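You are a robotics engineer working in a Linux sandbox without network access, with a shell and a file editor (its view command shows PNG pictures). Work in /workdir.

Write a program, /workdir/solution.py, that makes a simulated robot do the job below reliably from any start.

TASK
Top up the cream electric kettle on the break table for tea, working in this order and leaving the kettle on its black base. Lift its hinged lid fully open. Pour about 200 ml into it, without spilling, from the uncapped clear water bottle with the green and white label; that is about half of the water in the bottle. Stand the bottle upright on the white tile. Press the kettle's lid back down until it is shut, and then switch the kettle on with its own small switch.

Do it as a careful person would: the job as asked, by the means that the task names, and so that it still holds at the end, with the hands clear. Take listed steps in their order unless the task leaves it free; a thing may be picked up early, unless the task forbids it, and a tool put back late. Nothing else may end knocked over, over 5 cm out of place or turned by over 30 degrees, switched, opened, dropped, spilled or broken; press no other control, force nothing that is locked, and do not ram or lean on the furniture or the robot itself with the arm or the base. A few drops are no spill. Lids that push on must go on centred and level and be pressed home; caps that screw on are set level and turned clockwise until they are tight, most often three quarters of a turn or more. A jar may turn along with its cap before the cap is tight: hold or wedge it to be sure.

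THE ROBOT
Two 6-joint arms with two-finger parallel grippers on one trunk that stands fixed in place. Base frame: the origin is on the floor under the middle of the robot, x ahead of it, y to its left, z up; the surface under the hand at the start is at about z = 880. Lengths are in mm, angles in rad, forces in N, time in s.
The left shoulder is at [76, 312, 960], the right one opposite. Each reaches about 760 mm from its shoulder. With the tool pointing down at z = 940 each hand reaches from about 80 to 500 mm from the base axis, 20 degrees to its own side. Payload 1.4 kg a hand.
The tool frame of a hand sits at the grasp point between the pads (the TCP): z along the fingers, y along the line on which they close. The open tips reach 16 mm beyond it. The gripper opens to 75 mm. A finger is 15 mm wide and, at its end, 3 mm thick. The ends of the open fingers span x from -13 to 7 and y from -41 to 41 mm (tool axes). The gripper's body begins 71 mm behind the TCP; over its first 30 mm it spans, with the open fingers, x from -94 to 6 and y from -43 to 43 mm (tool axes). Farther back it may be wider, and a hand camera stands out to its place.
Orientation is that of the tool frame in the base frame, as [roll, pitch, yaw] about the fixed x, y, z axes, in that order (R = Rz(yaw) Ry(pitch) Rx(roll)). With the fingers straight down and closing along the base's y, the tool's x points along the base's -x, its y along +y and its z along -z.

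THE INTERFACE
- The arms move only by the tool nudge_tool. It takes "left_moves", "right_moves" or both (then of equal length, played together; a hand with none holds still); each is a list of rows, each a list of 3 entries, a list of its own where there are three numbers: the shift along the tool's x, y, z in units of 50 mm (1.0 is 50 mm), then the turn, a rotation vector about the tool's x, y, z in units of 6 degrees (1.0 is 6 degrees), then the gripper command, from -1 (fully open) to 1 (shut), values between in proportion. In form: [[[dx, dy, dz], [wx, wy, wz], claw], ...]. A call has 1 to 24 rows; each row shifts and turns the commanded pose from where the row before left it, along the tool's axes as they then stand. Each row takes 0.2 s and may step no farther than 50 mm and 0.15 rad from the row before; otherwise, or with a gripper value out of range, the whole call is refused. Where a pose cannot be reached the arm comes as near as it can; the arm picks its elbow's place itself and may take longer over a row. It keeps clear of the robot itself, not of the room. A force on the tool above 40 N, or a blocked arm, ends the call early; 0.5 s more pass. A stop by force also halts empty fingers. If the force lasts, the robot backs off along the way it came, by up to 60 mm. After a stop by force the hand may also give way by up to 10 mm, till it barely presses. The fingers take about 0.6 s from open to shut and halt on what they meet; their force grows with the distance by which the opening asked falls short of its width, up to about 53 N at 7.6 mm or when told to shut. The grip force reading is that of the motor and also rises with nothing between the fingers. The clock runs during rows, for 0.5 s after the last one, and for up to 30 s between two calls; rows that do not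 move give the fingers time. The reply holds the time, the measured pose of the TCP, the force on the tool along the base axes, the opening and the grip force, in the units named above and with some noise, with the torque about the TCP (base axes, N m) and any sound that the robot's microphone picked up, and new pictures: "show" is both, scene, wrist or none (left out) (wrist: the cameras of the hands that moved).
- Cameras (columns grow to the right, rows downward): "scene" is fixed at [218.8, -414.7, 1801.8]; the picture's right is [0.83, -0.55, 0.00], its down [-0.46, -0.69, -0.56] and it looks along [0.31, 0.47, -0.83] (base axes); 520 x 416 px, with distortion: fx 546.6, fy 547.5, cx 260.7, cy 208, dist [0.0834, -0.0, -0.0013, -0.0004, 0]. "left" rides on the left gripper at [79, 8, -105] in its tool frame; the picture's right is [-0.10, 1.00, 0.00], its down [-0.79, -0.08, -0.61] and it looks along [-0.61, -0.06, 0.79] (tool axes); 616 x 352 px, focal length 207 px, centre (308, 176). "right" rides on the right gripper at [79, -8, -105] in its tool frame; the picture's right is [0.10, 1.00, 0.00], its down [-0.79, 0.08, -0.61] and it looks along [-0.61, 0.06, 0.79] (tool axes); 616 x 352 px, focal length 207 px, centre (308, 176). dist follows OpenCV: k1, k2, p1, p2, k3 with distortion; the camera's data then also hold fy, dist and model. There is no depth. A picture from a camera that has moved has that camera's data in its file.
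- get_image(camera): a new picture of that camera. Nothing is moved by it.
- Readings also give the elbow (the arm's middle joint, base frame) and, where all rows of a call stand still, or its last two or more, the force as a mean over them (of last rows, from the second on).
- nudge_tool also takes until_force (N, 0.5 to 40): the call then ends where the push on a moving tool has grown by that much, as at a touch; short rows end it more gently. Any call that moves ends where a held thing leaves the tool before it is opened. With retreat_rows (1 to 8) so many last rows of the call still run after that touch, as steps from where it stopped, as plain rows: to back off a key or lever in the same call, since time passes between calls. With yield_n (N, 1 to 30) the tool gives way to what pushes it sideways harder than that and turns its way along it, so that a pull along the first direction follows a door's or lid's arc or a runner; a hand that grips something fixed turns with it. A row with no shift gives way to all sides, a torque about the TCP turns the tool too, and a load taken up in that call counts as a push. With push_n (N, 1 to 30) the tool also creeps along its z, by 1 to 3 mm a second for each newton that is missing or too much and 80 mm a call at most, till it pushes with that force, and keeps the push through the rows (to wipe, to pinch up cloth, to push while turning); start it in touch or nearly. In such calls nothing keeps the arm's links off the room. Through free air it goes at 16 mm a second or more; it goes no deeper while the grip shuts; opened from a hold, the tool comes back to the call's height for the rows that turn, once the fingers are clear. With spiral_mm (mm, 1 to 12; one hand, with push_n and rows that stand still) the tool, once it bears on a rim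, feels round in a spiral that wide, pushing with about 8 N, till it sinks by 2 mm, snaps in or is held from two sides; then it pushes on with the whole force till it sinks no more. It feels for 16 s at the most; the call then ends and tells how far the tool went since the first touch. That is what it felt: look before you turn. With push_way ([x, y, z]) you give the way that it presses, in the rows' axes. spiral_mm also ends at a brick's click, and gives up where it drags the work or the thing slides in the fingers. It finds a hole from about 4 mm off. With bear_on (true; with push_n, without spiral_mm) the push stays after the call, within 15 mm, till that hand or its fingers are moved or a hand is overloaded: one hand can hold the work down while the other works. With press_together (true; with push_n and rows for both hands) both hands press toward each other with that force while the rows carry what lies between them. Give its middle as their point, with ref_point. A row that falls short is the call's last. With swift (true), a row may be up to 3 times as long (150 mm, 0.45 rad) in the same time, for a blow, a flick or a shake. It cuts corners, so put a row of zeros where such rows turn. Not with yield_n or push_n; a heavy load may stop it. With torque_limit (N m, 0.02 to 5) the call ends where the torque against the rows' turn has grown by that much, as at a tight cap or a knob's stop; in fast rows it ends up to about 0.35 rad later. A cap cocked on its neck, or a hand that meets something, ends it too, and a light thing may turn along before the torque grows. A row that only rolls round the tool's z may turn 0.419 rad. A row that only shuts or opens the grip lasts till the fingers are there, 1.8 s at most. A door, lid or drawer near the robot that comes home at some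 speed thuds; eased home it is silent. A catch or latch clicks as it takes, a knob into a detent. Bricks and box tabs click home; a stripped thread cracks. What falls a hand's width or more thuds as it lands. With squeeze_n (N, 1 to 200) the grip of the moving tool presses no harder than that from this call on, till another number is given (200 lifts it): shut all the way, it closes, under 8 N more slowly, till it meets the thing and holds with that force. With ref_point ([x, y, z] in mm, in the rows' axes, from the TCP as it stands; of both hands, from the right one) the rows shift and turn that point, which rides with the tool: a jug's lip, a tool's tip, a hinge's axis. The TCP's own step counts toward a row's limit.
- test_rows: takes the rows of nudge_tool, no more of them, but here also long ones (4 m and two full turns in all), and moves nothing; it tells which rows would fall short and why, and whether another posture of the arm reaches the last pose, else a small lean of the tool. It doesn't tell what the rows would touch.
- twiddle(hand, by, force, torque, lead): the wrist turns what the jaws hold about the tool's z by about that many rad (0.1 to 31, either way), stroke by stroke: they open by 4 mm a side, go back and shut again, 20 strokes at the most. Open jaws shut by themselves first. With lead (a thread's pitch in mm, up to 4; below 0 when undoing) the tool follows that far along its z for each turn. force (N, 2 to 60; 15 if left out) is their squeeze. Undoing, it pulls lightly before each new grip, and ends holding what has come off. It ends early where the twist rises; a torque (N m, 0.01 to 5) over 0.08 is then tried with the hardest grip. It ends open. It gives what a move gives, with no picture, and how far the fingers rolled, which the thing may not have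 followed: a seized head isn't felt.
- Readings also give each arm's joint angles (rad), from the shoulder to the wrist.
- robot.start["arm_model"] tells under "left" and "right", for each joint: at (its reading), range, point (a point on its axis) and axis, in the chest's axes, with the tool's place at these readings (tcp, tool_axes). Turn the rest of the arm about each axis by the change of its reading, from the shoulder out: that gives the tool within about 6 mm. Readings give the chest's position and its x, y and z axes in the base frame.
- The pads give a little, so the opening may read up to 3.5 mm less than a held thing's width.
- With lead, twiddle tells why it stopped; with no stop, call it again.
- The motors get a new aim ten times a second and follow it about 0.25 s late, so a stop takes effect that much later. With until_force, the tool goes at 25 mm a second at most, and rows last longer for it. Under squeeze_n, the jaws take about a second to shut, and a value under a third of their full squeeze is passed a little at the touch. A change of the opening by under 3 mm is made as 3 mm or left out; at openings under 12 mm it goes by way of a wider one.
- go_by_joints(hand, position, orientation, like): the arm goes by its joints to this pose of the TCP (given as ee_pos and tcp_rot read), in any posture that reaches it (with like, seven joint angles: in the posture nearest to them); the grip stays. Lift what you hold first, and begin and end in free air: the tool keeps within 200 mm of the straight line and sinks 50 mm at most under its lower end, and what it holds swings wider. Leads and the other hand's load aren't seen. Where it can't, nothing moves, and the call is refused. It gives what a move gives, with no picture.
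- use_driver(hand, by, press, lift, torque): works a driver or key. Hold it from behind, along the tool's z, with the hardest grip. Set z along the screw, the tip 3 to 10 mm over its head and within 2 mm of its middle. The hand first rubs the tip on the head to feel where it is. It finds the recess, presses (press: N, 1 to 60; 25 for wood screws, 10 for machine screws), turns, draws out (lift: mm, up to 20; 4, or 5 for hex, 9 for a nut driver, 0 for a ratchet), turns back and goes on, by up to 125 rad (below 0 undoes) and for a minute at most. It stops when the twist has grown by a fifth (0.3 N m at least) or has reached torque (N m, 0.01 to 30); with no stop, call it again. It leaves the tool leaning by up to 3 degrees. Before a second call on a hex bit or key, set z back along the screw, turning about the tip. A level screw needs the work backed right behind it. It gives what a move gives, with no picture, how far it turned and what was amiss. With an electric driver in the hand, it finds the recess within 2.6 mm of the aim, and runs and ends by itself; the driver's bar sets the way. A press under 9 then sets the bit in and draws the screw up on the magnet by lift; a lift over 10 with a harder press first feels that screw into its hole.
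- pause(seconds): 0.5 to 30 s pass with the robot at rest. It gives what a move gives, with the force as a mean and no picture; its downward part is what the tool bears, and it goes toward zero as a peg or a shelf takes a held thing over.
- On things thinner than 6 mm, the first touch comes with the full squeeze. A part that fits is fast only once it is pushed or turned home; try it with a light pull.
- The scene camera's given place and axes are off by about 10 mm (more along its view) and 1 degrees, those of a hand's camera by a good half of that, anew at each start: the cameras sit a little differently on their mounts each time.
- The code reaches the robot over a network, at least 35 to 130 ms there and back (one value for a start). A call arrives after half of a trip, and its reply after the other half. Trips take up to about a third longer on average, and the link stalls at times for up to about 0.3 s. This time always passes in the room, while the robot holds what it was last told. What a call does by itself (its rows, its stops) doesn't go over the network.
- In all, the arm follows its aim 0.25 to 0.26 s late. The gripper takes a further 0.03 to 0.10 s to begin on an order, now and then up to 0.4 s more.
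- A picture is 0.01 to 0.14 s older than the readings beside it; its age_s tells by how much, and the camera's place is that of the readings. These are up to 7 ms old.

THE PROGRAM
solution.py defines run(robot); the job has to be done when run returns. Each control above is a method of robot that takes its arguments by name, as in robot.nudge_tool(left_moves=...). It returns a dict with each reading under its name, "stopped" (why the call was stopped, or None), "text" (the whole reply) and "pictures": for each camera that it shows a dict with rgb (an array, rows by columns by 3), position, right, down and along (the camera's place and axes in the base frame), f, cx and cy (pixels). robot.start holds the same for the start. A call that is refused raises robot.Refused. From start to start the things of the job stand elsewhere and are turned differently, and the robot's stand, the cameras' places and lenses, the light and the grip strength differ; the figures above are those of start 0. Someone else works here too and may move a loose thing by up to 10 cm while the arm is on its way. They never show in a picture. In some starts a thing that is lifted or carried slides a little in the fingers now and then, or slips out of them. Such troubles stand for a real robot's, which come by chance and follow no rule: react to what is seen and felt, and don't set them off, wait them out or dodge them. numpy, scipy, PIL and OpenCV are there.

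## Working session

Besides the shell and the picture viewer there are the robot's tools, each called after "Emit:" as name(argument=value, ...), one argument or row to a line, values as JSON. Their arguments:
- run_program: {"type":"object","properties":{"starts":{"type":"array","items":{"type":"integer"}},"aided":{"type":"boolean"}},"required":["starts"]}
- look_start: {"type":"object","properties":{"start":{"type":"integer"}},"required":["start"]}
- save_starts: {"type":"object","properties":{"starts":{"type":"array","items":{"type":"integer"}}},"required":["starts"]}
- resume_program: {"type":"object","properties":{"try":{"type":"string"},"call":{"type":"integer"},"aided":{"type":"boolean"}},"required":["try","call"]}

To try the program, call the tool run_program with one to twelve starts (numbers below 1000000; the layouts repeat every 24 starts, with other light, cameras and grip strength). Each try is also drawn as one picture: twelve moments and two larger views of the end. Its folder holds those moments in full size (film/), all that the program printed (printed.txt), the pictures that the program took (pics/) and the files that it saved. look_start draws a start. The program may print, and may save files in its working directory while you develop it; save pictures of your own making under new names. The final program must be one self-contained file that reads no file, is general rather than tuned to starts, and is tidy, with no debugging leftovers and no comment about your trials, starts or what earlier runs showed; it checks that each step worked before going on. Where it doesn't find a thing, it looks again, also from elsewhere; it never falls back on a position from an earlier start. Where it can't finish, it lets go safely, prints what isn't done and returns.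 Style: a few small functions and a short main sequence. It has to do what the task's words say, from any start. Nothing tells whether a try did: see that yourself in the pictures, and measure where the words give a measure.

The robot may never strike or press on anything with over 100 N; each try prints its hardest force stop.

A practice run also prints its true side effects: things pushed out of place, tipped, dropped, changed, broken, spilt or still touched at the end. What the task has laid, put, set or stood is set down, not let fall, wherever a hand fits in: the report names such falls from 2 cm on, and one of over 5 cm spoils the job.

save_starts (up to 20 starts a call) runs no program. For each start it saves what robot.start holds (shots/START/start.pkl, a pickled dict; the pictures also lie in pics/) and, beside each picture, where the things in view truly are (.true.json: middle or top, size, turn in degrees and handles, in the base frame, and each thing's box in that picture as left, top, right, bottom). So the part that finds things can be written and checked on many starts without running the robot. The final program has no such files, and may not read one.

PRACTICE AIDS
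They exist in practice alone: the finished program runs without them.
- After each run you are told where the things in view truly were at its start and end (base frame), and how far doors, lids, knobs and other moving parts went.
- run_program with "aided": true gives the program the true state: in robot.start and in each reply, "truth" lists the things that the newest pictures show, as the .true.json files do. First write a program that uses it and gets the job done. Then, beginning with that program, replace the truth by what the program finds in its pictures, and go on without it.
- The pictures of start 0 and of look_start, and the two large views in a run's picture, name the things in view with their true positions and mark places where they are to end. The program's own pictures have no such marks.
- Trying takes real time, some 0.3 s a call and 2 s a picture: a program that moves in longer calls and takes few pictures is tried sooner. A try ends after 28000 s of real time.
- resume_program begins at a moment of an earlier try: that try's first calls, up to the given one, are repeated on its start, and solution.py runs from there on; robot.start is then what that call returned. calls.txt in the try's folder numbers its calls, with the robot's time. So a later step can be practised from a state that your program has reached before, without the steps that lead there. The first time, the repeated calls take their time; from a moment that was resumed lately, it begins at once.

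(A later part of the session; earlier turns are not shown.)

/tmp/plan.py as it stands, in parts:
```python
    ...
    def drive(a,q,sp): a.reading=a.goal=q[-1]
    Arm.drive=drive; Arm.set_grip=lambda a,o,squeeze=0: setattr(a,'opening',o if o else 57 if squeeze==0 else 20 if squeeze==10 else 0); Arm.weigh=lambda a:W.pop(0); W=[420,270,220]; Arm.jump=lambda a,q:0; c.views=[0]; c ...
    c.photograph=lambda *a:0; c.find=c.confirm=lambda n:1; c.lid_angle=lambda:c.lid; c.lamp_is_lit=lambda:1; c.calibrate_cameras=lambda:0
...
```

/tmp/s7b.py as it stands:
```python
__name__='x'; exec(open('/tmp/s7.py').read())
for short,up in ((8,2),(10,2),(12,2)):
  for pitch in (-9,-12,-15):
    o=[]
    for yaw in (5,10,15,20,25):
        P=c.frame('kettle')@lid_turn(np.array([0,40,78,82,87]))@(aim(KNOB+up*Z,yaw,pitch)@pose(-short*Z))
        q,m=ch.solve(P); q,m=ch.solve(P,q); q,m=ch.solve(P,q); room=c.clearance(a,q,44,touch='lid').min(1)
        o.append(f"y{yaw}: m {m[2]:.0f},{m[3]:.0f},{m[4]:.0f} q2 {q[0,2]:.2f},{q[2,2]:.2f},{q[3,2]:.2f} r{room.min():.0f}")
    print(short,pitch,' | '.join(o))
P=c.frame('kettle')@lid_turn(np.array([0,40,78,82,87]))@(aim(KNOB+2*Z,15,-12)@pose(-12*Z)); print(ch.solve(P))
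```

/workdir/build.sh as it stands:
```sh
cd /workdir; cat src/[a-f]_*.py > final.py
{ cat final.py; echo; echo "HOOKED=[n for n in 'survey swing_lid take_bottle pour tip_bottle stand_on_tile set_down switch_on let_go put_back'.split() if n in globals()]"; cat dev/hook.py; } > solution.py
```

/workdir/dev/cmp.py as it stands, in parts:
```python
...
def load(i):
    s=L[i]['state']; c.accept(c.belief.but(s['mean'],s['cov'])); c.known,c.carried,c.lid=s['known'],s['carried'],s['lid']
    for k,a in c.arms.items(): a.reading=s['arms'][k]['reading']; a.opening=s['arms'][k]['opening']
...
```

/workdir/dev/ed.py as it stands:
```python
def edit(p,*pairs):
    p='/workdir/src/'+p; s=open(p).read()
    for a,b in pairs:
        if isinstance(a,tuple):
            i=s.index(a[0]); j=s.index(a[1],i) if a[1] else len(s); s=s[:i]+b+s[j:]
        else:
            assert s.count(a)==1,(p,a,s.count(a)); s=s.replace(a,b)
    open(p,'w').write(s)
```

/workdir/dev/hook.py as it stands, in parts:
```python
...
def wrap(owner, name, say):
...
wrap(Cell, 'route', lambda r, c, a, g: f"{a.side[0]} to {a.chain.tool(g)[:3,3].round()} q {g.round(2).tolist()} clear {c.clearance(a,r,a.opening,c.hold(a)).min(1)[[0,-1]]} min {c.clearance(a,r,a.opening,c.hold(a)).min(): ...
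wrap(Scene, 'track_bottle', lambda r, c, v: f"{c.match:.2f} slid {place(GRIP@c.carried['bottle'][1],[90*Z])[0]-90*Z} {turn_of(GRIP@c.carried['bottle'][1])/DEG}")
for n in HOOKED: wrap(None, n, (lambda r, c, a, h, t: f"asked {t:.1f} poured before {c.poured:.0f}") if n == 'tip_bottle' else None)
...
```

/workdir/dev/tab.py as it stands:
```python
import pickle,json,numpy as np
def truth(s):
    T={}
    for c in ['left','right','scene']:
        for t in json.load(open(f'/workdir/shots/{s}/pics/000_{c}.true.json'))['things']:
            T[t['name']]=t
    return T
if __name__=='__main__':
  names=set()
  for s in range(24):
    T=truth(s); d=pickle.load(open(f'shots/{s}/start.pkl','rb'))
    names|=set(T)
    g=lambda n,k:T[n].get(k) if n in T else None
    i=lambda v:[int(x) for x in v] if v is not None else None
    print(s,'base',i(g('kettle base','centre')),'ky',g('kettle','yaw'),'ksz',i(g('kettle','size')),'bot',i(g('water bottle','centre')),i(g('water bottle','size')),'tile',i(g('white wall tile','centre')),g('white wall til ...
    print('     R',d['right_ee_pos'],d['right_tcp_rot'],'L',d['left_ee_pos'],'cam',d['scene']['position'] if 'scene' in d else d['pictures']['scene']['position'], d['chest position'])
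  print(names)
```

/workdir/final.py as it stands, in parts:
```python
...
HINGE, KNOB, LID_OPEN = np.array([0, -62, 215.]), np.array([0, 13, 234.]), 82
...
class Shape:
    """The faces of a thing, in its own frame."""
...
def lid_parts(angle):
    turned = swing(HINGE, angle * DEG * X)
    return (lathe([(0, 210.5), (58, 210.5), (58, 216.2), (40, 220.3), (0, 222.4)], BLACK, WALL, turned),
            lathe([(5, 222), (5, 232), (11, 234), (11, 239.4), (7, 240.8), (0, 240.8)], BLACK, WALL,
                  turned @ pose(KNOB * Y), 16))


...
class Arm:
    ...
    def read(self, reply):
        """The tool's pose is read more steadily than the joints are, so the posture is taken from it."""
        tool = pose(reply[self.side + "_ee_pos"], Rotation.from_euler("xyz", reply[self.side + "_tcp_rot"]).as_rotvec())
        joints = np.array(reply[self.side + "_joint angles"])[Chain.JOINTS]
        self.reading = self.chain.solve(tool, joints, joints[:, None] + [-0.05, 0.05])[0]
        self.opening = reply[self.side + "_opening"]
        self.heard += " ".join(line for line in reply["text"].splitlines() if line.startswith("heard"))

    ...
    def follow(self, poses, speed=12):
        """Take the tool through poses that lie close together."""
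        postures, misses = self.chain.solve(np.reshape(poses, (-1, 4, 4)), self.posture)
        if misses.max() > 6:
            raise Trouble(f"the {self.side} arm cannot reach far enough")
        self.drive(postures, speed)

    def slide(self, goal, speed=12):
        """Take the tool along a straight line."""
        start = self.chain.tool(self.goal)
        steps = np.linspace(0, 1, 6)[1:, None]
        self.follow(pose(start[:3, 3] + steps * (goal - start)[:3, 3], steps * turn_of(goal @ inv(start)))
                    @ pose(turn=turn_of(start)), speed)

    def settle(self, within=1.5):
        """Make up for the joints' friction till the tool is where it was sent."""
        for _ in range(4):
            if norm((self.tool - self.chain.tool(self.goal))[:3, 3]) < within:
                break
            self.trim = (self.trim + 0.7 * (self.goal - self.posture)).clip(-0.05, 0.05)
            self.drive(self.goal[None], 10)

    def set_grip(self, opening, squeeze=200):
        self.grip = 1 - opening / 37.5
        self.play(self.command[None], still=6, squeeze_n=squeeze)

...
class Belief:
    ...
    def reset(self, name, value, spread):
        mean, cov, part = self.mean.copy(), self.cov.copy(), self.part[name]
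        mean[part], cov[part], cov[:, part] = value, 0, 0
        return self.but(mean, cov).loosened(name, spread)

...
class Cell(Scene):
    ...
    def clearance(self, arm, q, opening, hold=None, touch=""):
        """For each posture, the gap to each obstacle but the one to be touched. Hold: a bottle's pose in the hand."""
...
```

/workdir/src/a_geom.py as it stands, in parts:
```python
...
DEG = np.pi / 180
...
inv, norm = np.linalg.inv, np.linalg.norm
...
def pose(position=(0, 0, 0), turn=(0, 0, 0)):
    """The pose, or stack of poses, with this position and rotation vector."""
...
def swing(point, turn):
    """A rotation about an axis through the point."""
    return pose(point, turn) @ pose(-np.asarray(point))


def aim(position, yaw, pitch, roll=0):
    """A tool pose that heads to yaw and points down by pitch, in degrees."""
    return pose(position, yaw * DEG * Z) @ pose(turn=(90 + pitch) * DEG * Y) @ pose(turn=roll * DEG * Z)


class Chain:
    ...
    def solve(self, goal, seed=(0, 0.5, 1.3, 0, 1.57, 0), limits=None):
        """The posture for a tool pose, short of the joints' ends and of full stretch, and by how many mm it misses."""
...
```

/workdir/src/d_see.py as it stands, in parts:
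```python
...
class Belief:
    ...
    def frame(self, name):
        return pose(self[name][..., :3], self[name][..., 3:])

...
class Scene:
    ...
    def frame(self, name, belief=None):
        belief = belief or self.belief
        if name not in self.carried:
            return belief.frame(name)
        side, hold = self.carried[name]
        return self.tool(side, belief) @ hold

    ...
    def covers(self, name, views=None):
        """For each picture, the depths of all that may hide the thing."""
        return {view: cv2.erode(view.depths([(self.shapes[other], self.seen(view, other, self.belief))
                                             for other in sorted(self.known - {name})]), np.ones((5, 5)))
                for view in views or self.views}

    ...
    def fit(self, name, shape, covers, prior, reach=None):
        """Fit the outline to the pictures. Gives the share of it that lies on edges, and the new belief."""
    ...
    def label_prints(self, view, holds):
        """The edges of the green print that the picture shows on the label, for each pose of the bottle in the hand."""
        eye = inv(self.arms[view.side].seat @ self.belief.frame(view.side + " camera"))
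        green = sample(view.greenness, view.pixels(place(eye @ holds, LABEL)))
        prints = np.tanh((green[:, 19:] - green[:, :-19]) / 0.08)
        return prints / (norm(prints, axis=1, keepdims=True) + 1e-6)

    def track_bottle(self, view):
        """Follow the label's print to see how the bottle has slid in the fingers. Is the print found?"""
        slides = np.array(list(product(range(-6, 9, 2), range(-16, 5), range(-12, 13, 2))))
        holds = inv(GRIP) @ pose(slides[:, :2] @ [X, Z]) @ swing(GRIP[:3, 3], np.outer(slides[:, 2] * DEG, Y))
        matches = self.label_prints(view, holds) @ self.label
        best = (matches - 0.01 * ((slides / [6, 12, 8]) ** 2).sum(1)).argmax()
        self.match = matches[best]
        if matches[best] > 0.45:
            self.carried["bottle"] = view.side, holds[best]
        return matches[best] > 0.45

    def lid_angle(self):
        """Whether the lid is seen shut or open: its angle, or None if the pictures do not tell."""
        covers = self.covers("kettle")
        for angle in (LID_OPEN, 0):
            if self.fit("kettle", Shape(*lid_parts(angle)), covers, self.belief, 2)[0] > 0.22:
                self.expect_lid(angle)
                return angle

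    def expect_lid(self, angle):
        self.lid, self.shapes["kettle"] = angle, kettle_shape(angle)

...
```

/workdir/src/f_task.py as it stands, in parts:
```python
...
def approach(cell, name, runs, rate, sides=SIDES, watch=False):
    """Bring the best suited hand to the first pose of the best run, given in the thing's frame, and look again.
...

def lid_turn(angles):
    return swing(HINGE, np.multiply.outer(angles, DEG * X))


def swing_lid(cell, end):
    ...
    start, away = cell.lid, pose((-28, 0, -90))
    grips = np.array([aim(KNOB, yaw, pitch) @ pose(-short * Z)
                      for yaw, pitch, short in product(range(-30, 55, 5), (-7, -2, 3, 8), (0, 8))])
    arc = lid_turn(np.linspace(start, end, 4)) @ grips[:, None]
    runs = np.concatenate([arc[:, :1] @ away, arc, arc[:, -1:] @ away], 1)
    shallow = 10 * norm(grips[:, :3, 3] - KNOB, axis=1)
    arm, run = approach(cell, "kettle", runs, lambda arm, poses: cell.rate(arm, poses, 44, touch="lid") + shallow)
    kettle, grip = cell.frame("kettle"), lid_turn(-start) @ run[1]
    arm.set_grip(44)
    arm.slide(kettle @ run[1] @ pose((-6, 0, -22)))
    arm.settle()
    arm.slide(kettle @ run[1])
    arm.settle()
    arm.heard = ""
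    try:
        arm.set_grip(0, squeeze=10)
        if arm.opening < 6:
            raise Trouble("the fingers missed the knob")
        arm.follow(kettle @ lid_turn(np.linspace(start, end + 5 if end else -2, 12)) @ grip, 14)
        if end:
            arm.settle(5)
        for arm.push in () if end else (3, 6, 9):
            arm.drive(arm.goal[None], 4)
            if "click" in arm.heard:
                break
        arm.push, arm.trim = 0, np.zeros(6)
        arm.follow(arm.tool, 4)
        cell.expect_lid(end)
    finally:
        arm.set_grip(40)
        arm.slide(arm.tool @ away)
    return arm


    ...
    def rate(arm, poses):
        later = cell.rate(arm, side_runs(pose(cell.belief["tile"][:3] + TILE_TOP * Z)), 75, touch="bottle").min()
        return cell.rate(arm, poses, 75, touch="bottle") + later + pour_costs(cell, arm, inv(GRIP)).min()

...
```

```bash
cd /workdir; export OMP_NUM_THREADS=1 OPENBLAS_NUM_THREADS=1; sh build.sh; cat /tmp/s7.py; python /tmp/s7b.py; python - <<'E'
import pickle
s=pickle.load(open('/workdir/shots/7/start.pkl','rb'))
print(s['arm_model']['left'])
E
```

```text
import pickle,sys; sys.path.insert(0,'/workdir/dev')
from tab import truth
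exec(open('/workdir/final.py').read()); np.set_printoptions(precision=2,suppress=True,linewidth=200)
R=type('R',(),{})(); R.start=pickle.load(open('/workdir/shots/7/start.pkl','rb')); c=Cell(R); T=truth(7); k=T['kettle']['centre']; t=T['white wall tile']
print({n:(v['centre'],v.get('yaw')) for n,v in T.items() if n in('kettle','water bottle','white wall tile','microwave')})
c.belief=c.belief.reset('kettle',[k[0],k[1]+31,880,0,0,0],[0]*6).tied('room','kettle').reset('bottle',[*T['water bottle']['centre'][:2],880,0,0,0],[0]*6).reset('tile',[*t['centre'][:2],880,0,0,t['yaw']*DEG],[0]*6); c.known={'kettle','bottle','tile'}
for s,a in c.arms.items(): a.reading=a.chain.solve(aim((270,170 if s=='left' else -170,1185),-30 if s=='left' else 17,49))[0]
a=c.arms['left']; ch=a.chain
if __name__=='__main__':
  print(ch.limits.T); tl,p,ax=ch.forward(np.zeros(6)); print(p,tl[:3,3])
  for q2 in (0.45,0.35,0.25,0.1,0): print(q2,norm(np.subtract(*ch.forward(np.array([0,0,q2,0,1.57,0]))[1][[3,1]])))
  for side in SIDES:
   a=c.arms[side]; ch=a.chain
   for ang in (0,30,60,76,82):
    o=[]
    for short in (0,8,14):
      G=list(product(range(-50,60,5),(-14,-10,-7,-2,3,8,20,35)))
      P=c.frame('kettle')@lid_turn(ang)@np.array([aim(KNOB,y,p)@pose(-short*Z) for y,p in G]); lim=ch.easy.copy(); lim[2,0]=0.3
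      q,m=ch.solve(P,limits=lim); room=c.clearance(a,q,44,touch='lid').min(1); sc=m-20*q[:,2].clip(0,1)+np.maximum(3-room,0); b=sc.argmin(); o.append(f"{G[b]} miss {m[b]:.0f} q2 {q[b,2]:.2f} room {room[b]:.0f}")
    print(side,ang,' | '.join(o))
{'water bottle': ([554.0, 143.0, 986.0], 84.0), 'kettle': ([720.0, 17.0, 994.0], -90.0), 'white wall tile': ([412.0, 42.0, 884.0], 166.0)}
8 -9 y5: m 15,16,18 q2 1.00,0.45,0.45 r6 | y10: m 12,14,15 q2 0.91,0.45,0.45 r6 | y15: m 12,13,13 q2 0.78,0.45,0.45 r6 | y20: m 14,14,14 q2 0.59,0.45,0.45 r5 | y25: m 18,18,17 q2 0.45,0.45,0.45 r4
8 -12 y5: m 10,11,14 q2 1.04,0.45,0.45 r2 | y10: m 7,8,10 q2 0.95,0.45,0.45 r2 | y15: m 7,8,8 q2 0.83,0.45,0.45 r1 | y20: m 9,9,9 q2 0.65,0.45,0.45 r-0 | y25: m 13,13,12 q2 0.45,0.45,0.45 r0
8 -15 y5: m 5,7,9 q2 1.07,0.45,0.45 r-2 | y10: m 2,4,5 q2 0.98,0.45,0.45 r-3 | y15: m 2,3,4 q2 0.86,0.45,0.45 r-4 | y20: m 4,4,4 q2 0.69,0.45,0.45 r-6 | y25: m 8,8,7 q2 0.45,0.45,0.45 r-5
10 -9 y5: m 13,15,17 q2 1.02,0.45,0.45 r6 | y10: m 11,12,13 q2 0.93,0.45,0.45 r6 | y15: m 11,11,12 q2 0.80,0.45,0.45 r6 | y20: m 13,13,13 q2 0.62,0.45,0.45 r6 | y25: m 17,16,15 q2 0.45,0.45,0.45 r4
10 -12 y5: m 8,10,12 q2 1.06,0.45,0.45 r3 | y10: m 6,7,8 q2 0.97,0.45,0.45 r2 | y15: m 5,6,7 q2 0.85,0.45,0.45 r2 | y20: m 7,8,8 q2 0.68,0.45,0.45 r2 | y25: m 12,11,10 q2 0.45,0.45,0.45 r1
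10 -15 y5: m 3,5,8 q2 1.09,0.45,0.45 r-1 | y10: m 1,2,4 q2 1.00,0.45,0.45 r-1 | y15: m 0,1,2 q2 0.88,0.45,0.45 r-3 | y20: m 3,3,3 q2 0.71,0.45,0.45 r-4 | y25: m 7,6,6 q2 0.45,0.45,0.45 r-4
12 -9 y5: m 12,13,15 q2 1.04,0.45,0.45 r7 | y10: m 9,10,12 q2 0.95,0.45,0.45 r7 | y15: m 9,10,10 q2 0.82,0.45,0.45 r6 | y20: m 11,11,11 q2 0.64,0.45,0.45 r6 | y25: m 15,15,14 q2 0.45,0.45,0.45 r5
12 -12 y5: m 6,8,11 q2 1.08,0.45,0.45 r3 | y10: m 4,5,7 q2 0.99,0.45,0.45 r3 | y15: m 4,4,5 q2 0.87,0.45,0.45 r3 | y20: m 6,6,6 q2 0.70,0.45,0.45 r2 | y25: m 10,10,9 q2 0.45,0.45,0.45 r2
12 -15 y5: m 2,4,6 q2 1.10,0.45,0.45 r-0 | y10: m 0,0,2 q2 1.02,0.49,0.45 r-1 | y15: m 0,0,0 q2 0.90,0.50,0.47 r-1 | y20: m 1,1,1 q2 0.73,0.45,0.45 r-2 | y25: m 5,5,4 q2 0.45,0.45,0.45 r-3
(array([[ 0.54,  0.97,  0.87, -0.57,  2.35, -0.21],
       [ 0.57,  1.09,  0.63, -0.55,  2.17, -0.95],
       [ 0.6 ,  1.19,  0.45, -0.39,  1.99, -1.55],
       [ 0.61,  1.19,  0.45, -0.38,  1.97, -1.61],
       [ 0.61,  1.19,  0.45, -0.36,  1.95, -1.69]]), array([0.  , 0.  , 3.73, 4.41, 5.17]))
{'at': [-0.63216, 0.02461, 0.0, 1.58528, 1.5303, 1.58127, -0.62553], 'range': [[-2.58309, 3.01942], [-1.53589, 2.05949], [0.0, 0.0], [0.03491, 3.05433], [-1.53589, 1.53589], [0.03491, 3.10669], [-2.05949, 2.05949]], 'point': [[60.0, 300.0, -40.9], [76.1, 311.8, 0.0], [76.1, 311.8, 0.0], [81.4, 315.6, 263.9], [280.8, 461.7, 314.3], [312.7, 485.1, 240.3], [280.7, 462.1, 205.0]], 'axis': [[0.0, 0.0, -1.0], [-0.591, 0.8067, 0.0], [0.0, 0.0, 0.0], [-0.591, 0.8067, 0.0], [-0.591, 0.8067, 0.0], [0.8067, 0.591, 0.0013], [0.0052, -0.0093, 0.9999]], 'slides': [False, False, False, False, False, False, False], 'tcp': [236.0, 463.0, 74.2], 'tool_axes': [[-1.0, -0.0068, 0.0051], [-0.0067, 0.9999, 0.0093], [-0.0052, 0.0093, -0.9999]]}
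```

Emit:
look_start(
  start=7,
)

```text
t: 0.0
left_ee_pos: [235.9, 463.0, 1034.3]
left_tcp_rot: [3.133, -0.005, -3.134]
left_ft_force: [1.4, -0.8, -0.6]
left_moment: [-0.01, -0.01, 0.02]
left_opening: 75.1
left_gripper_force: 0.2
left_joint angles: [-0.632, 0.024, 0.0, 1.585, 1.531, 1.581, -0.625]
left_elbow: [81.0, 316.0, 1224.1]
right_ee_pos: [239.5, -461.7, 1149.3]
right_tcp_rot: [-2.77, 0.344, -3.065]
right_ft_force: [-0.7, 0.3, -0.4]
right_moment: [-0.01, 0.03, -0.03]
right_opening: 75.1
right_gripper_force: 0.1
right_joint angles: [-0.559, -0.223, 0.0, 1.358, 1.517, 1.677, -0.597]
right_elbow: [28.0, -279.9, 1217.0]
chest position: [0.0, -0.0, 959.9]
chest axes: [[1.0, 0.0, 0.0], [0.0, 1.0, 0.0], [0.0, 0.0, 1.0]]
pictures: runs/019_start7/pics/000_scene.png, runs/019_start7/pics/000_right.png, runs/019_start7/pics/000_left.png
```

View /workdir/runs/019_start7/pics/000_scene.png

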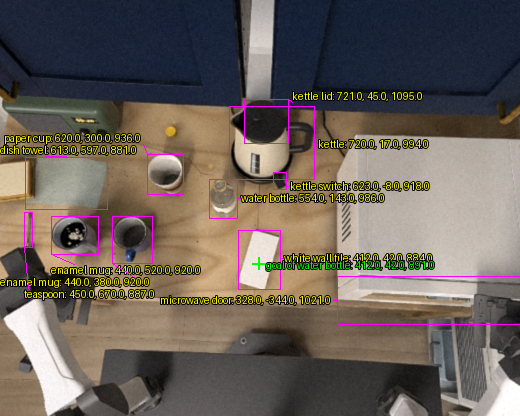

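```bash
cd /workdir; export OMP_NUM_THREADS=1 OPENBLAS_NUM_THREADS=1; python /tmp/s7.py; python - <<'E'
import sys; sys.path.insert(0,'dev')
from tab import truth
for n in range(24):
    T=truth(n); print(n,{k[:6]:v['centre'][:2] for k,v in T.items() if k in('kettle','water bottle','white wall tile','microwave')})
E
```

```text
{'water bottle': ([554.0, 143.0, 986.0], 84.0), 'kettle': ([720.0, 17.0, 994.0], -90.0), 'white wall tile': ([412.0, 42.0, 884.0], 166.0)}
[[-2.58 -1.54  0.03 -1.54  0.03 -2.06]
 [ 3.02  2.06  3.05  1.54  3.11  2.06]]
[[  60.    300.    919.  ]
 [  79.96  300.01  959.9 ]
 [  79.99  299.94 1223.88]
 [  19.96  299.95 1468.92]
 [ -19.49  299.96 1542.97]
 [  19.96  264.72 1542.96]] [  64.    133.69 1542.95]
0.45 513.4284441495369
0.35 515.4858977065585
0.25 516.2555711071484
0.1 514.9921614716682
0 512.5410167712477
left 0 (-20, -2) miss 0 q2 1.00 room 12 | (-30, -2) miss 0 q2 1.04 room 15 | (-40, -14) miss 0 q2 1.18 room 4
left 30 (-5, -14) miss 0 q2 0.87 room 14 | (-5, -14) miss 0 q2 0.96 room 21 | (-5, -14) miss 0 q2 1.02 room 23
left 60 (5, -14) miss 0 q2 0.33 room 20 | (5, -14) miss 0 q2 0.59 room 25 | (5, -14) miss 0 q2 0.70 room 29
left 76 (10, -14) miss 6 q2 0.30 room 24 | (10, -14) miss 0 q2 0.33 room 27 | (10, -14) miss 0 q2 0.55 room 28
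left 82 (15, -14) miss 8 q2 0.30 room 20 | (15, -14) miss 1 q2 0.30 room 22 | (15, -14) miss 0 q2 0.51 room 23
right 0 (15, -14) miss 0 q2 0.44 room -13 | (10, -14) miss 0 q2 0.51 room -4 | (10, -14) miss 0 q2 0.64 room -2
right 30 (15, -14) miss 0 q2 0.55 room -15 | (10, -14) miss 0 q2 0.58 room -9 | (5, -14) miss 0 q2 0.51 room -1
right 60 (5, -14) miss 0 q2 0.47 room -18 | (0, -14) miss 0 q2 0.30 room -10 | (0, -14) miss 0 q2 0.50 room -14
right 76 (0, -14) miss 0 q2 0.43 room -26 | (10, -7) miss 0 q2 0.92 room -31 | (5, -7) miss 0 q2 0.89 room -25
right 82 (30, -14) miss 0 q2 0.69 room -32 | (5, -7) miss 0 q2 0.88 room -28 | (5, -10) miss 0 q2 0.91 room -24
0 {'water ': [568.0, -82.0], 'kettle': [720.0, -133.0], 'white ': [433.0, -68.0]}
1 {'water ': [456.0, -51.0], 'kettle': [770.0, -233.0], 'white ': [461.0, -257.0]}
2 {'water ': [623.0, -99.0], 'kettle': [770.0, -233.0], 'white ': [456.0, -112.0]}
3 {'water ': [646.0, -54.0], 'kettle': [770.0, -233.0], 'white ': [489.0, -120.0]}
4 {'water ': [540.0, -171.0], 'kettle': [720.0, -233.0], 'white ': [361.0, -157.0]}
5 {'water ': [429.0, 54.0], 'kettle': [720.0, -183.0], 'white ': [383.0, -143.0]}
6 {'water ': [564.0, -112.0], 'kettle': [720.0, -183.0], 'white ': [426.0, -196.0]}
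7 {'water ': [554.0, 143.0], 'kettle': [720.0, 17.0], 'white ': [412.0, 42.0]}
8 {'water ': [581.0, -63.0], 'kettle': [770.0, -233.0], 'white ': [443.0, -101.0]}
9 {'water ': [461.0, -18.0], 'kettle': [720.0, -283.0], 'white ': [399.0, -158.0]}
10 {'water ': [567.0, 1.0], 'kettle': [720.0, -183.0], 'white ': [522.0, -161.0]}
11 {'water ': [524.0, -68.0], 'kettle': [720.0, -183.0], 'white ': [366.0, -132.0]}
12 {'water ': [582.0, 1.0], 'kettle': [720.0, -183.0], 'white ': [512.0, -184.0]}
13 {'water ': [589.0, -99.0], 'kettle': [720.0, -283.0], 'white ': [408.0, -86.0]}
14 {'water ': [533.0, -66.0], 'kettle': [720.0, -133.0], 'white ': [506.0, 46.0]}
15 {'water ': [572.0, -112.0], 'kettle': [720.0, -183.0], 'white ': [365.0, -183.0]}
16 {'water ': [503.0, 46.0], 'kettle': [720.0, -183.0], 'white ': [489.0, -140.0]}
17 {'water ': [559.0, -134.0], 'kettle': [720.0, -233.0], 'white ': [447.0, -28.0]}
18 {'water ': [556.0, 12.0], 'kettle': [720.0, -133.0], 'white ': [425.0, 22.0]}
19 {'water ': [518.0, -45.0], 'kettle': [720.0, -183.0], 'white ': [443.0, -153.0]}
20 {'water ': [598.0, -44.0], 'kettle': [720.0, -233.0], 'white ': [420.0, -237.0]}
21 {'water ': [537.0, -92.0], 'kettle': [720.0, -183.0], 'white ': [452.0, 26.0]}
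22 {'water ': [511.0, -52.0], 'kettle': [720.0, -233.0], 'white ': [462.0, -220.0]}
23 {'water ': [465.0, -76.0], 'kettle': [720.0, -183.0], 'white ': [419.0, -200.0]}
```

```bash
cd /workdir; export OMP_NUM_THREADS=1 OPENBLAS_NUM_THREADS=1; cp -r src /tmp/src_018; python - <<'E'
import sys; sys.path.insert(0,'dev')
from ed import edit
edit('f_task.py',(('def lid_turn(angles):','    arm.set_grip(44)\n'),'''def knob_run(angles, yaw, pitch, pivot, short):
    """The hand's poses before the knob, on it at the lid's angles, and behind it.

    To reach farther, the grip may be short of the knob's middle, and may pivot on it as the lid rises.
    """
    grips = np.array([aim(KNOB + 0.4 * pivot * Z, yaw, pitch - pivot * angle / LID_OPEN) for angle in angles])
    arc, away = swing(HINGE, np.outer(angles, DEG * X)) @ grips @ pose(-short * Z), pose((-28, 0, -90))
    return np.vstack([arc[:1] @ away, arc, arc[-1:] @ away])


def swing_lid(cell, end):
    """Take the lid by its knob, turn it about its hinge to the end angle, let go and draw back."""
    styles = [*product((-7, -2, 3, 8), [0], (0, 8)), (-7, 6, 8), (-7, 8, 10), (-7, 10, 11)]
    grips = np.array([(yaw, *style) for yaw in range(-30, 55, 5) for style in styles])
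    runs = np.array([knob_run(np.linspace(cell.lid, end + 5 if end else -2, 8), *grip) for grip in grips])
    frailty = grips[:, 2:] @ [100, 10]
    arm, run = approach(cell, "kettle", runs, lambda arm, poses: cell.rate(arm, poses, 44, touch="lid") + frailty)
    run = cell.frame("kettle") @ run
'''),
('arm.slide(kettle @ run[1] @ pose((-6, 0, -22)))','arm.slide(run[1] @ pose((-6, 0, -22)))'),
('''    arm.slide(kettle @ run[1])
    arm.settle()
    arm.heard = ""
    try:''','''    arm.slide(run[1])
    arm.settle()
    arm.heard = ""
    try:'''),
('arm.follow(kettle @ lid_turn(np.linspace(start, end + 5 if end else -2, 12)) @ grip, 14)','arm.follow(run[1:-1], 14)'),
('arm.slide(arm.tool @ away)','arm.slide(arm.tool @ inv(run[-2]) @ run[-1])'))
edit('d_see.py',(('        covers = self.covers("kettle")\n        for angle in (LID_OPEN, 0):','    def expect_lid'),'''        covers = self.covers("kettle")
        shut, lifted = (self.fit("kettle", Shape(*lid_parts(angle)), covers, self.belief, 2)[0] for angle in (0, LID_OPEN))
        if lifted > 0.22 or shut > max(0.22, 3 * lifted):
            self.expect_lid(LID_OPEN if lifted > 0.22 else 0)
            return self.lid

'''),('        self.match = matches[best]\n',''))
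s=open('dev/hook.py').read()
s=s.replace("wrap(Scene, 'track_bottle', lambda r, c, v: f\"{c.match:.2f} slid","wrap(Scene, 'track_bottle', lambda r, c, v: f\"{(c.label_prints(v,c.carried['bottle'][1][None])@c.label)[0]:.2f} {r} slid")
open('dev/hook.py','w').write(s)
s=open('dev/plan.py').read()
s=s.replace("57 if squeeze==0 else","59 if squeeze==24 else")
open('dev/plan.py','w').write(s)
E
sh build.sh; (python dev/plan.py 7 0 1 2 3 4 5 6 8 9 10 11 > /tmp/p1.txt 2>&1 &  python dev/plan.py 12 13 14 15 16 17 18 19 20 21 22 23 > /tmp/p2.txt 2>&1; wait); cat /tmp/p1.txt /tmp/p2.txt
```

```text
7 L y14 p-7 j3 1.3 c42/42 l398 | L y-15 p8 j3 2.5 c35/35 l268 | L y7 p7 j3 1.3 c37/32 l160 | L y7 p7 j3 1.3 c37/37 l0 | L y7 p7 j3 1.3 c37/37 l0 | L y-15 p8 j3 2.3 c36/36 l323 | FAIL no free way to the kettle worst 16 17s
0 R y19 p-2 j3 1.6 c34/34 l389 | R y25 p7 j3 2.4 c35/35 l288 | R y20 p7 j3 1.0 c41/32 l195 | R y20 p7 j3 1.0 c41/41 l0 | R y20 p7 j3 1.0 c41/41 l0 | R y31 p8 j3 2.4 c35/35 l238 | R y2 p5 j3 1.6 c16/16 l376 | R y12 p41 j3 1.4 c43/43 l383 worst 12 16s
1 R y-5 p-2 j3 1.4 c46/46 l427 | R y7 p8 j3 2.5 c48/48 l229 | R y19 p7 j3 1.0 c41/32 l256 | R y19 p7 j3 1.0 c41/41 l0 | R y19 p7 j3 1.0 c41/41 l0 | R y1 p8 j3 2.5 c36/36 l310 | R y-2 p4 j3 1.4 c25/25 l471 | R y29 p41 j3 1.0 c40/40 l527 worst 24 14s
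2 R y4 p-2 j3 1.5 c45/45 l433 | R y19 p8 j3 2.2 c35/35 l351 | R y19 p7 j3 1.0 c41/32 l112 | R y19 p7 j3 1.0 c41/41 l0 | R y19 p7 j3 1.0 c41/41 l0 | R y7 p8 j3 2.3 c36/36 l252 | R y-2 p4 j3 1.4 c25/25 l471 | R y29 p41 j3 1.0 c40/40 l436 worst 21 11s
3 R y-5 p-2 j3 1.4 c46/46 l427 | R y62 p8 j3 1.6 c35/35 l382 | R y19 p7 j3 1.0 c41/22 l134 | R y19 p7 j3 1.0 c41/41 l0 | R y19 p7 j3 1.0 c41/41 l0 | R y19 p8 j3 2.3 c35/35 l219 | R y-2 p4 j3 1.4 c25/25 l471 | R y29 p41 j3 1.0 c39/39 l438 worst 24 14s
4 R y14 p-2 j3 1.7 c30/30 l374 | R y13 p7 j3 2.6 c35/35 l257 | R y19 p7 j3 1.3 c41/32 l166 | R y19 p7 j3 1.3 c41/41 l0 | R y19 p7 j3 1.3 c41/41 l0 | R y25 p8 j3 2.7 c36/36 l310 | R y1 p10 j3 1.5 c26/26 l395 | R y29 p41 j3 1.4 c41/41 l407 worst 20 16s
5 R y-14 p2 j3 1.3 c52/52 l373 | R y49 p7 j3 2.5 c37/37 l259 | R y20 p7 j3 1.2 c41/28 l261 | R y20 p7 j3 1.2 c41/41 l0 | R y20 p7 j3 1.2 c41/41 l0 | R y19 p8 j3 2.6 c36/36 l299 | R y1 p10 j3 1.5 c26/26 l374 | R y29 p41 j3 1.4 c39/39 l399 worst 29 16s
6 R y25 p-2 j3 1.7 c42/42 l395 | R y19 p8 j3 2.4 c35/35 l276 | R y20 p7 j3 1.2 c41/32 l149 | R y20 p7 j3 1.2 c41/41 l0 | R y20 p7 j3 1.2 c41/41 l0 | R y14 p8 j3 2.6 c35/35 l287 | R y1 p10 j3 1.5 c26/26 l381 | R y29 p41 j3 1.4 c39/39 l430 worst 15 17s
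8 R y-5 p-2 j3 1.4 c46/46 l427 | R y25 p7 j3 2.3 c35/35 l300 | R y19 p7 j3 1.0 c41/32 l159 | R y19 p7 j3 1.0 c41/41 l0 | R y19 p7 j3 1.0 c41/41 l0 | R y13 p8 j3 2.4 c36/36 l264 | R y-2 p4 j3 1.4 c25/25 l470 | R y29 p41 j3 1.0 c41/41 l440 worst 24 14s
9 R y-15 p3 j3 1.5 c52/52 l382 | R y91 p7 j3 1.5 c35/35 l272 | R y19 p8 j3 1.4 c41/2 l253 | R y19 p8 j3 1.4 c41/41 l0 | R y19 p8 j3 1.4 c41/41 l0 | R y13 p8 j3 2.6 c35/35 l259 | R y0 p15 j3 1.2 c26/26 l412 | R y29 p41 j3 1.3 c40/40 l420 worst 7 16s
10 R y-14 p2 j3 1.3 c52/52 l373 | R y43 p7 j3 2.2 c35/35 l333 | R y20 p7 j3 1.2 c41/28 l140 | R y20 p7 j3 1.2 c41/41 l0 | R y20 p7 j3 1.2 c41/41 l0 | R y13 p8 j3 2.2 c35/35 l216 | R y6 p15 j3 1.3 c27/27 l388 | R y35 p41 j3 1.3 c11/11 l521 worst 17 14s
11 R y4 p-2 j3 1.7 c42/42 l373 | R y25 p8 j3 2.5 c35/35 l260 | R y20 p7 j3 1.2 c41/32 l148 | R y20 p7 j3 1.2 c41/41 l0 | R y20 p7 j3 1.2 c41/41 l0 | R y25 p8 j3 2.6 c36/36 l312 | R y1 p10 j3 1.5 c26/26 l381 | R y29 p41 j3 1.4 c40/40 l395 worst 21 13s
12 R y-14 p2 j3 1.3 c52/52 l373 | R y56 p8 j3 2.0 c35/35 l336 | R y20 p7 j3 1.2 c41/22 l134 | R y20 p7 j3 1.2 c41/41 l0 | R y20 p7 j3 1.2 c41/41 l0 | R y13 p8 j3 2.3 c35/35 l234 | R y0 p15 j3 1.3 c26/26 l373 | R y41 p41 j3 1.2 c6/6 l531 worst 13 17s
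13 R y-15 p3 j3 1.5 c52/52 l382 | R y62 p8 j3 1.9 c35/35 l331 | R y19 p8 j3 1.4 c41/19 l120 | R y19 p8 j3 1.4 c41/41 l0 | R y19 p8 j3 1.4 c41/41 l0 | R y13 p8 j3 2.4 c35/35 l255 | R y0 p15 j3 1.2 c26/26 l409 | R y29 p41 j3 1.3 c41/41 l414 worst 24 16s
14 R y14 p-2 j3 1.6 c35/35 l365 | R y25 p8 j3 2.5 c35/35 l264 | R y20 p7 j3 1.0 c41/32 l167 | R y20 p7 j3 1.0 c41/41 l0 | R y20 p7 j3 1.0 c41/41 l0 | R y37 p8 j3 1.9 c35/35 l167 | R y1 p10 j3 1.5 c26/26 l384 | R y12 p41 j3 1.4 c43/43 l391 worst 15 11s
15 R y25 p-2 j3 1.7 c42/42 l395 | R y19 p8 j3 2.4 c35/35 l284 | R y20 p7 j3 1.2 c41/32 l155 | R y20 p7 j3 1.2 c41/41 l0 | R y20 p7 j3 1.2 c41/41 l0 | R y19 p8 j3 2.7 c36/36 l341 | R y1 p10 j3 1.5 c26/26 l380 | R y29 p41 j3 1.4 c40/40 l402 worst 19 15s
16 R y-14 p2 j3 1.3 c52/52 l373 | R y37 p8 j3 2.3 c35/35 l293 | R y20 p7 j3 1.2 c41/32 l196 | R y20 p7 j3 1.2 c41/41 l0 | R y20 p7 j3 1.2 c41/41 l0 | R y19 p7 j3 2.3 c35/35 l215 | R y6 p15 j3 1.3 c27/27 l379 | R y29 p41 j3 1.4 c39/39 l409 worst 23 17s
17 R y14 p-2 j3 1.7 c43/43 l394 | R y19 p8 j3 2.5 c35/35 l273 | R y19 p7 j3 1.3 c41/32 l151 | R y19 p7 j3 1.3 c41/41 l0 | R y19 p7 j3 1.3 c41/41 l0 | R y37 p7 j3 2.3 c35/35 l215 | R y0 p15 j3 1.3 c26/26 l384 | R y29 p41 j3 1.4 c41/41 l420 worst 19 12s
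18 R y-9 p-2 j3 1.4 c33/33 l379 | R y31 p7 j3 2.3 c35/35 l323 | R y20 p7 j3 1.0 c41/32 l121 | R y20 p7 j3 1.0 c41/41 l0 | R y20 p7 j3 1.0 c41/41 l0 | R y43 p8 j3 2.2 c35/35 l231 | R y1 p10 j3 1.5 c26/26 l384 | R y12 p41 j3 1.4 c43/43 l391 worst 26 4s
19 R y-5 p-1 j3 1.6 c33/33 l371 | R y31 p8 j3 2.5 c35/35 l262 | R y20 p7 j3 1.2 c41/32 l149 | R y20 p7 j3 1.2 c41/41 l0 | R y20 p7 j3 1.2 c41/41 l0 | R y19 p8 j3 2.5 c35/35 l247 | R y6 p10 j3 1.4 c20/20 l391 | R y29 p41 j3 1.4 c41/41 l419 worst 23 16s
20 R y-15 p3 j3 1.4 c52/52 l373 | R y62 p8 j3 1.8 c35/35 l341 | R y19 p7 j3 1.3 c41/12 l109 | R y19 p7 j3 1.3 c41/41 l0 | R y19 p7 j3 1.3 c41/41 l0 | R y8 p8 j3 2.6 c35/35 l294 | R y0 p15 j3 1.3 c26/26 l394 | R y29 p41 j3 1.4 c41/41 l447 worst 12 14s
21 R y9 p-2 j3 1.7 c36/36 l360 | R y25 p8 j3 2.5 c35/35 l260 | R y20 p7 j3 1.2 c41/32 l164 | R y20 p7 j3 1.2 c41/41 l0 | R y20 p7 j3 1.2 c41/41 l0 | R y37 p7 j3 2.1 c35/35 l218 | R y1 p10 j3 1.5 c26/26 l372 | R y29 p41 j3 1.4 c39/39 l405 worst 24 15s
22 R y-15 p3 j3 1.4 c42/42 l373 | R y25 p8 j3 2.5 c35/35 l255 | R y19 p7 j3 1.3 c41/32 l165 | R y19 p7 j3 1.3 c41/41 l0 | R y19 p7 j3 1.3 c41/41 l0 | R y13 p8 j3 2.5 c36/36 l256 | R y0 p15 j3 1.3 c26/26 l396 | R y29 p41 j3 1.4 c37/37 l466 worst 29 18s
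23 R y0 p-2 j3 1.6 c35/35 l365 | R y25 p8 j3 2.7 c46/46 l219 | R y20 p7 j3 1.2 c41/32 l198 | R y20 p7 j3 1.2 c41/41 l0 | R y20 p7 j3 1.2 c41/41 l0 | R y7 p8 j3 2.6 c35/35 l295 | R y1 p10 j3 1.5 c26/26 l376 | R y29 p41 j3 1.4 c39/39 l446 worst 21 16s
```

```bash
cd /workdir; export OMP_NUM_THREADS=1 OPENBLAS_NUM_THREADS=1; cat > /tmp/s7c.py <<'E'
__name__='x'; exec(open('/tmp/s7.py').read())
c.belief=c.belief.reset('bottle',[412,42,888,0,0,0],[0]*6); c.expect_lid(82)
for style in [(-7,6,8),(-7,8,10),(-7,10,11)]:
  for yaw in (5,10,15,20,25):
    P=c.frame('kettle')@knob_run(np.linspace(82,-2,8),yaw,*style)
    q,m=ch.solve(P); room=c.clearance(a,q,44,touch='lid')
    print(style,yaw,m.round(0),room.min(1).round(0),room.argmin(1))
E
python /tmp/s7c.py
```

```text
{'water bottle': ([554.0, 143.0, 986.0], 84.0), 'kettle': ([720.0, 17.0, 994.0], -90.0), 'white wall tile': ([412.0, 42.0, 884.0], 166.0)}
(-7, 6, 8) 5 [ 0. 10.  6.  1.  0.  0.  0.  0.  0.  0.] [  3. -16. -12.  -8.  -2.   2.   6.  11.   8.   9.] [16 16 16 16 16 16 16 16 11 16]
(-7, 6, 8) 10 [0. 7. 4. 1. 0. 0. 0. 0. 0. 0.] [-17. -27. -25. -21. -17. -12.  -7.  -1.   4.   1.] [16 16 16 16 16 16 16 16 16 16]
(-7, 6, 8) 15 [0. 6. 5. 4. 2. 0. 0. 0. 0. 0.] [-18. -31. -30. -27. -24. -21. -17. -11.  -5.  -0.] [15 16 16 16 16 16 16 16 16 16]
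(-7, 6, 8) 20 [0. 8. 8. 9. 8. 6. 3. 0. 0. 0.] [-27. -36. -34. -32. -29. -26. -22. -17. -11.  -0.] [15 15 15 16 16 16 16 16 16 16]
(-7, 6, 8) 25 [ 0. 11. 14. 15. 16. 15. 13. 10.  7.  0.] [-35. -45. -45. -44. -41. -34. -27. -22. -17.  -1.] [14 15 15 15 15 15 16 16 16 16]
(-7, 8, 10) 5 [0. 6. 1. 0. 0. 0. 0. 0. 0. 0.] [ -1. -14. -11.  -6.  -3.   1.   5.  10.   9.  10.] [16 16 16 16 16 16 16 16 11 16]
(-7, 8, 10) 10 [0. 3. 0. 0. 0. 0. 0. 0. 0. 0.] [-23. -26. -24. -22. -18. -14.  -8.  -2.   4.   2.] [16 16 16 16 16 16 16 16 16 16]
(-7, 8, 10) 15 [0. 2. 1. 0. 0. 0. 0. 0. 0. 0.] [-24. -30. -29. -27. -24. -23. -19. -13.  -5.   1.] [15 16 16 16 16 16 16 16 16 16]
(-7, 8, 10) 20 [0. 3. 5. 5. 5. 4. 2. 0. 0. 0.] [-29. -37. -36. -34. -30. -27. -23. -18. -12.   1.] [15 15 15 15 16 16 16 16 16 16]
(-7, 8, 10) 25 [ 0.  7. 10. 12. 13. 13. 11.  9.  7.  0.] [-36. -44. -44. -44. -43. -36. -28. -23. -17.   1.] [15 15 15 15 15 15 16 16 16 16]
(-7, 10, 11) 5 [0. 2. 0. 0. 0. 0. 0. 0. 0. 0.] [ -4. -13.  -9.  -7.  -4.  -0.   5.  10.  10.  12.] [16 16 16 16 16 16 16 16 11 16]
(-7, 10, 11) 10 [0. 0. 0. 0. 0. 0. 0. 0. 0. 0.] [-29. -25. -24. -22. -19. -15.  -9.  -3.   4.   3.] [16 16 16 16 16 16 16 16 16 16]
(-7, 10, 11) 15 [0. 0. 0. 0. 0. 0. 0. 0. 0. 0.] [-30. -27. -26. -25. -25. -24. -20. -13.  -5.   2.] [16 16 16 16 16 16 16 16 16 16]
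(-7, 10, 11) 20 [0. 0. 2. 3. 3. 3. 1. 0. 0. 0.] [-38. -36. -37. -36. -32. -28. -24. -19. -12.   2.] [15 15 15 15 15 16 16 16 16 16]
(-7, 10, 11) 25 [ 0.  3.  7. 10. 12. 12. 11.  8.  6.  0.] [-40. -42. -43. -44. -43. -38. -29. -24. -18.   2.] [14 15 15 15 15 15 16 16 16 16]
```

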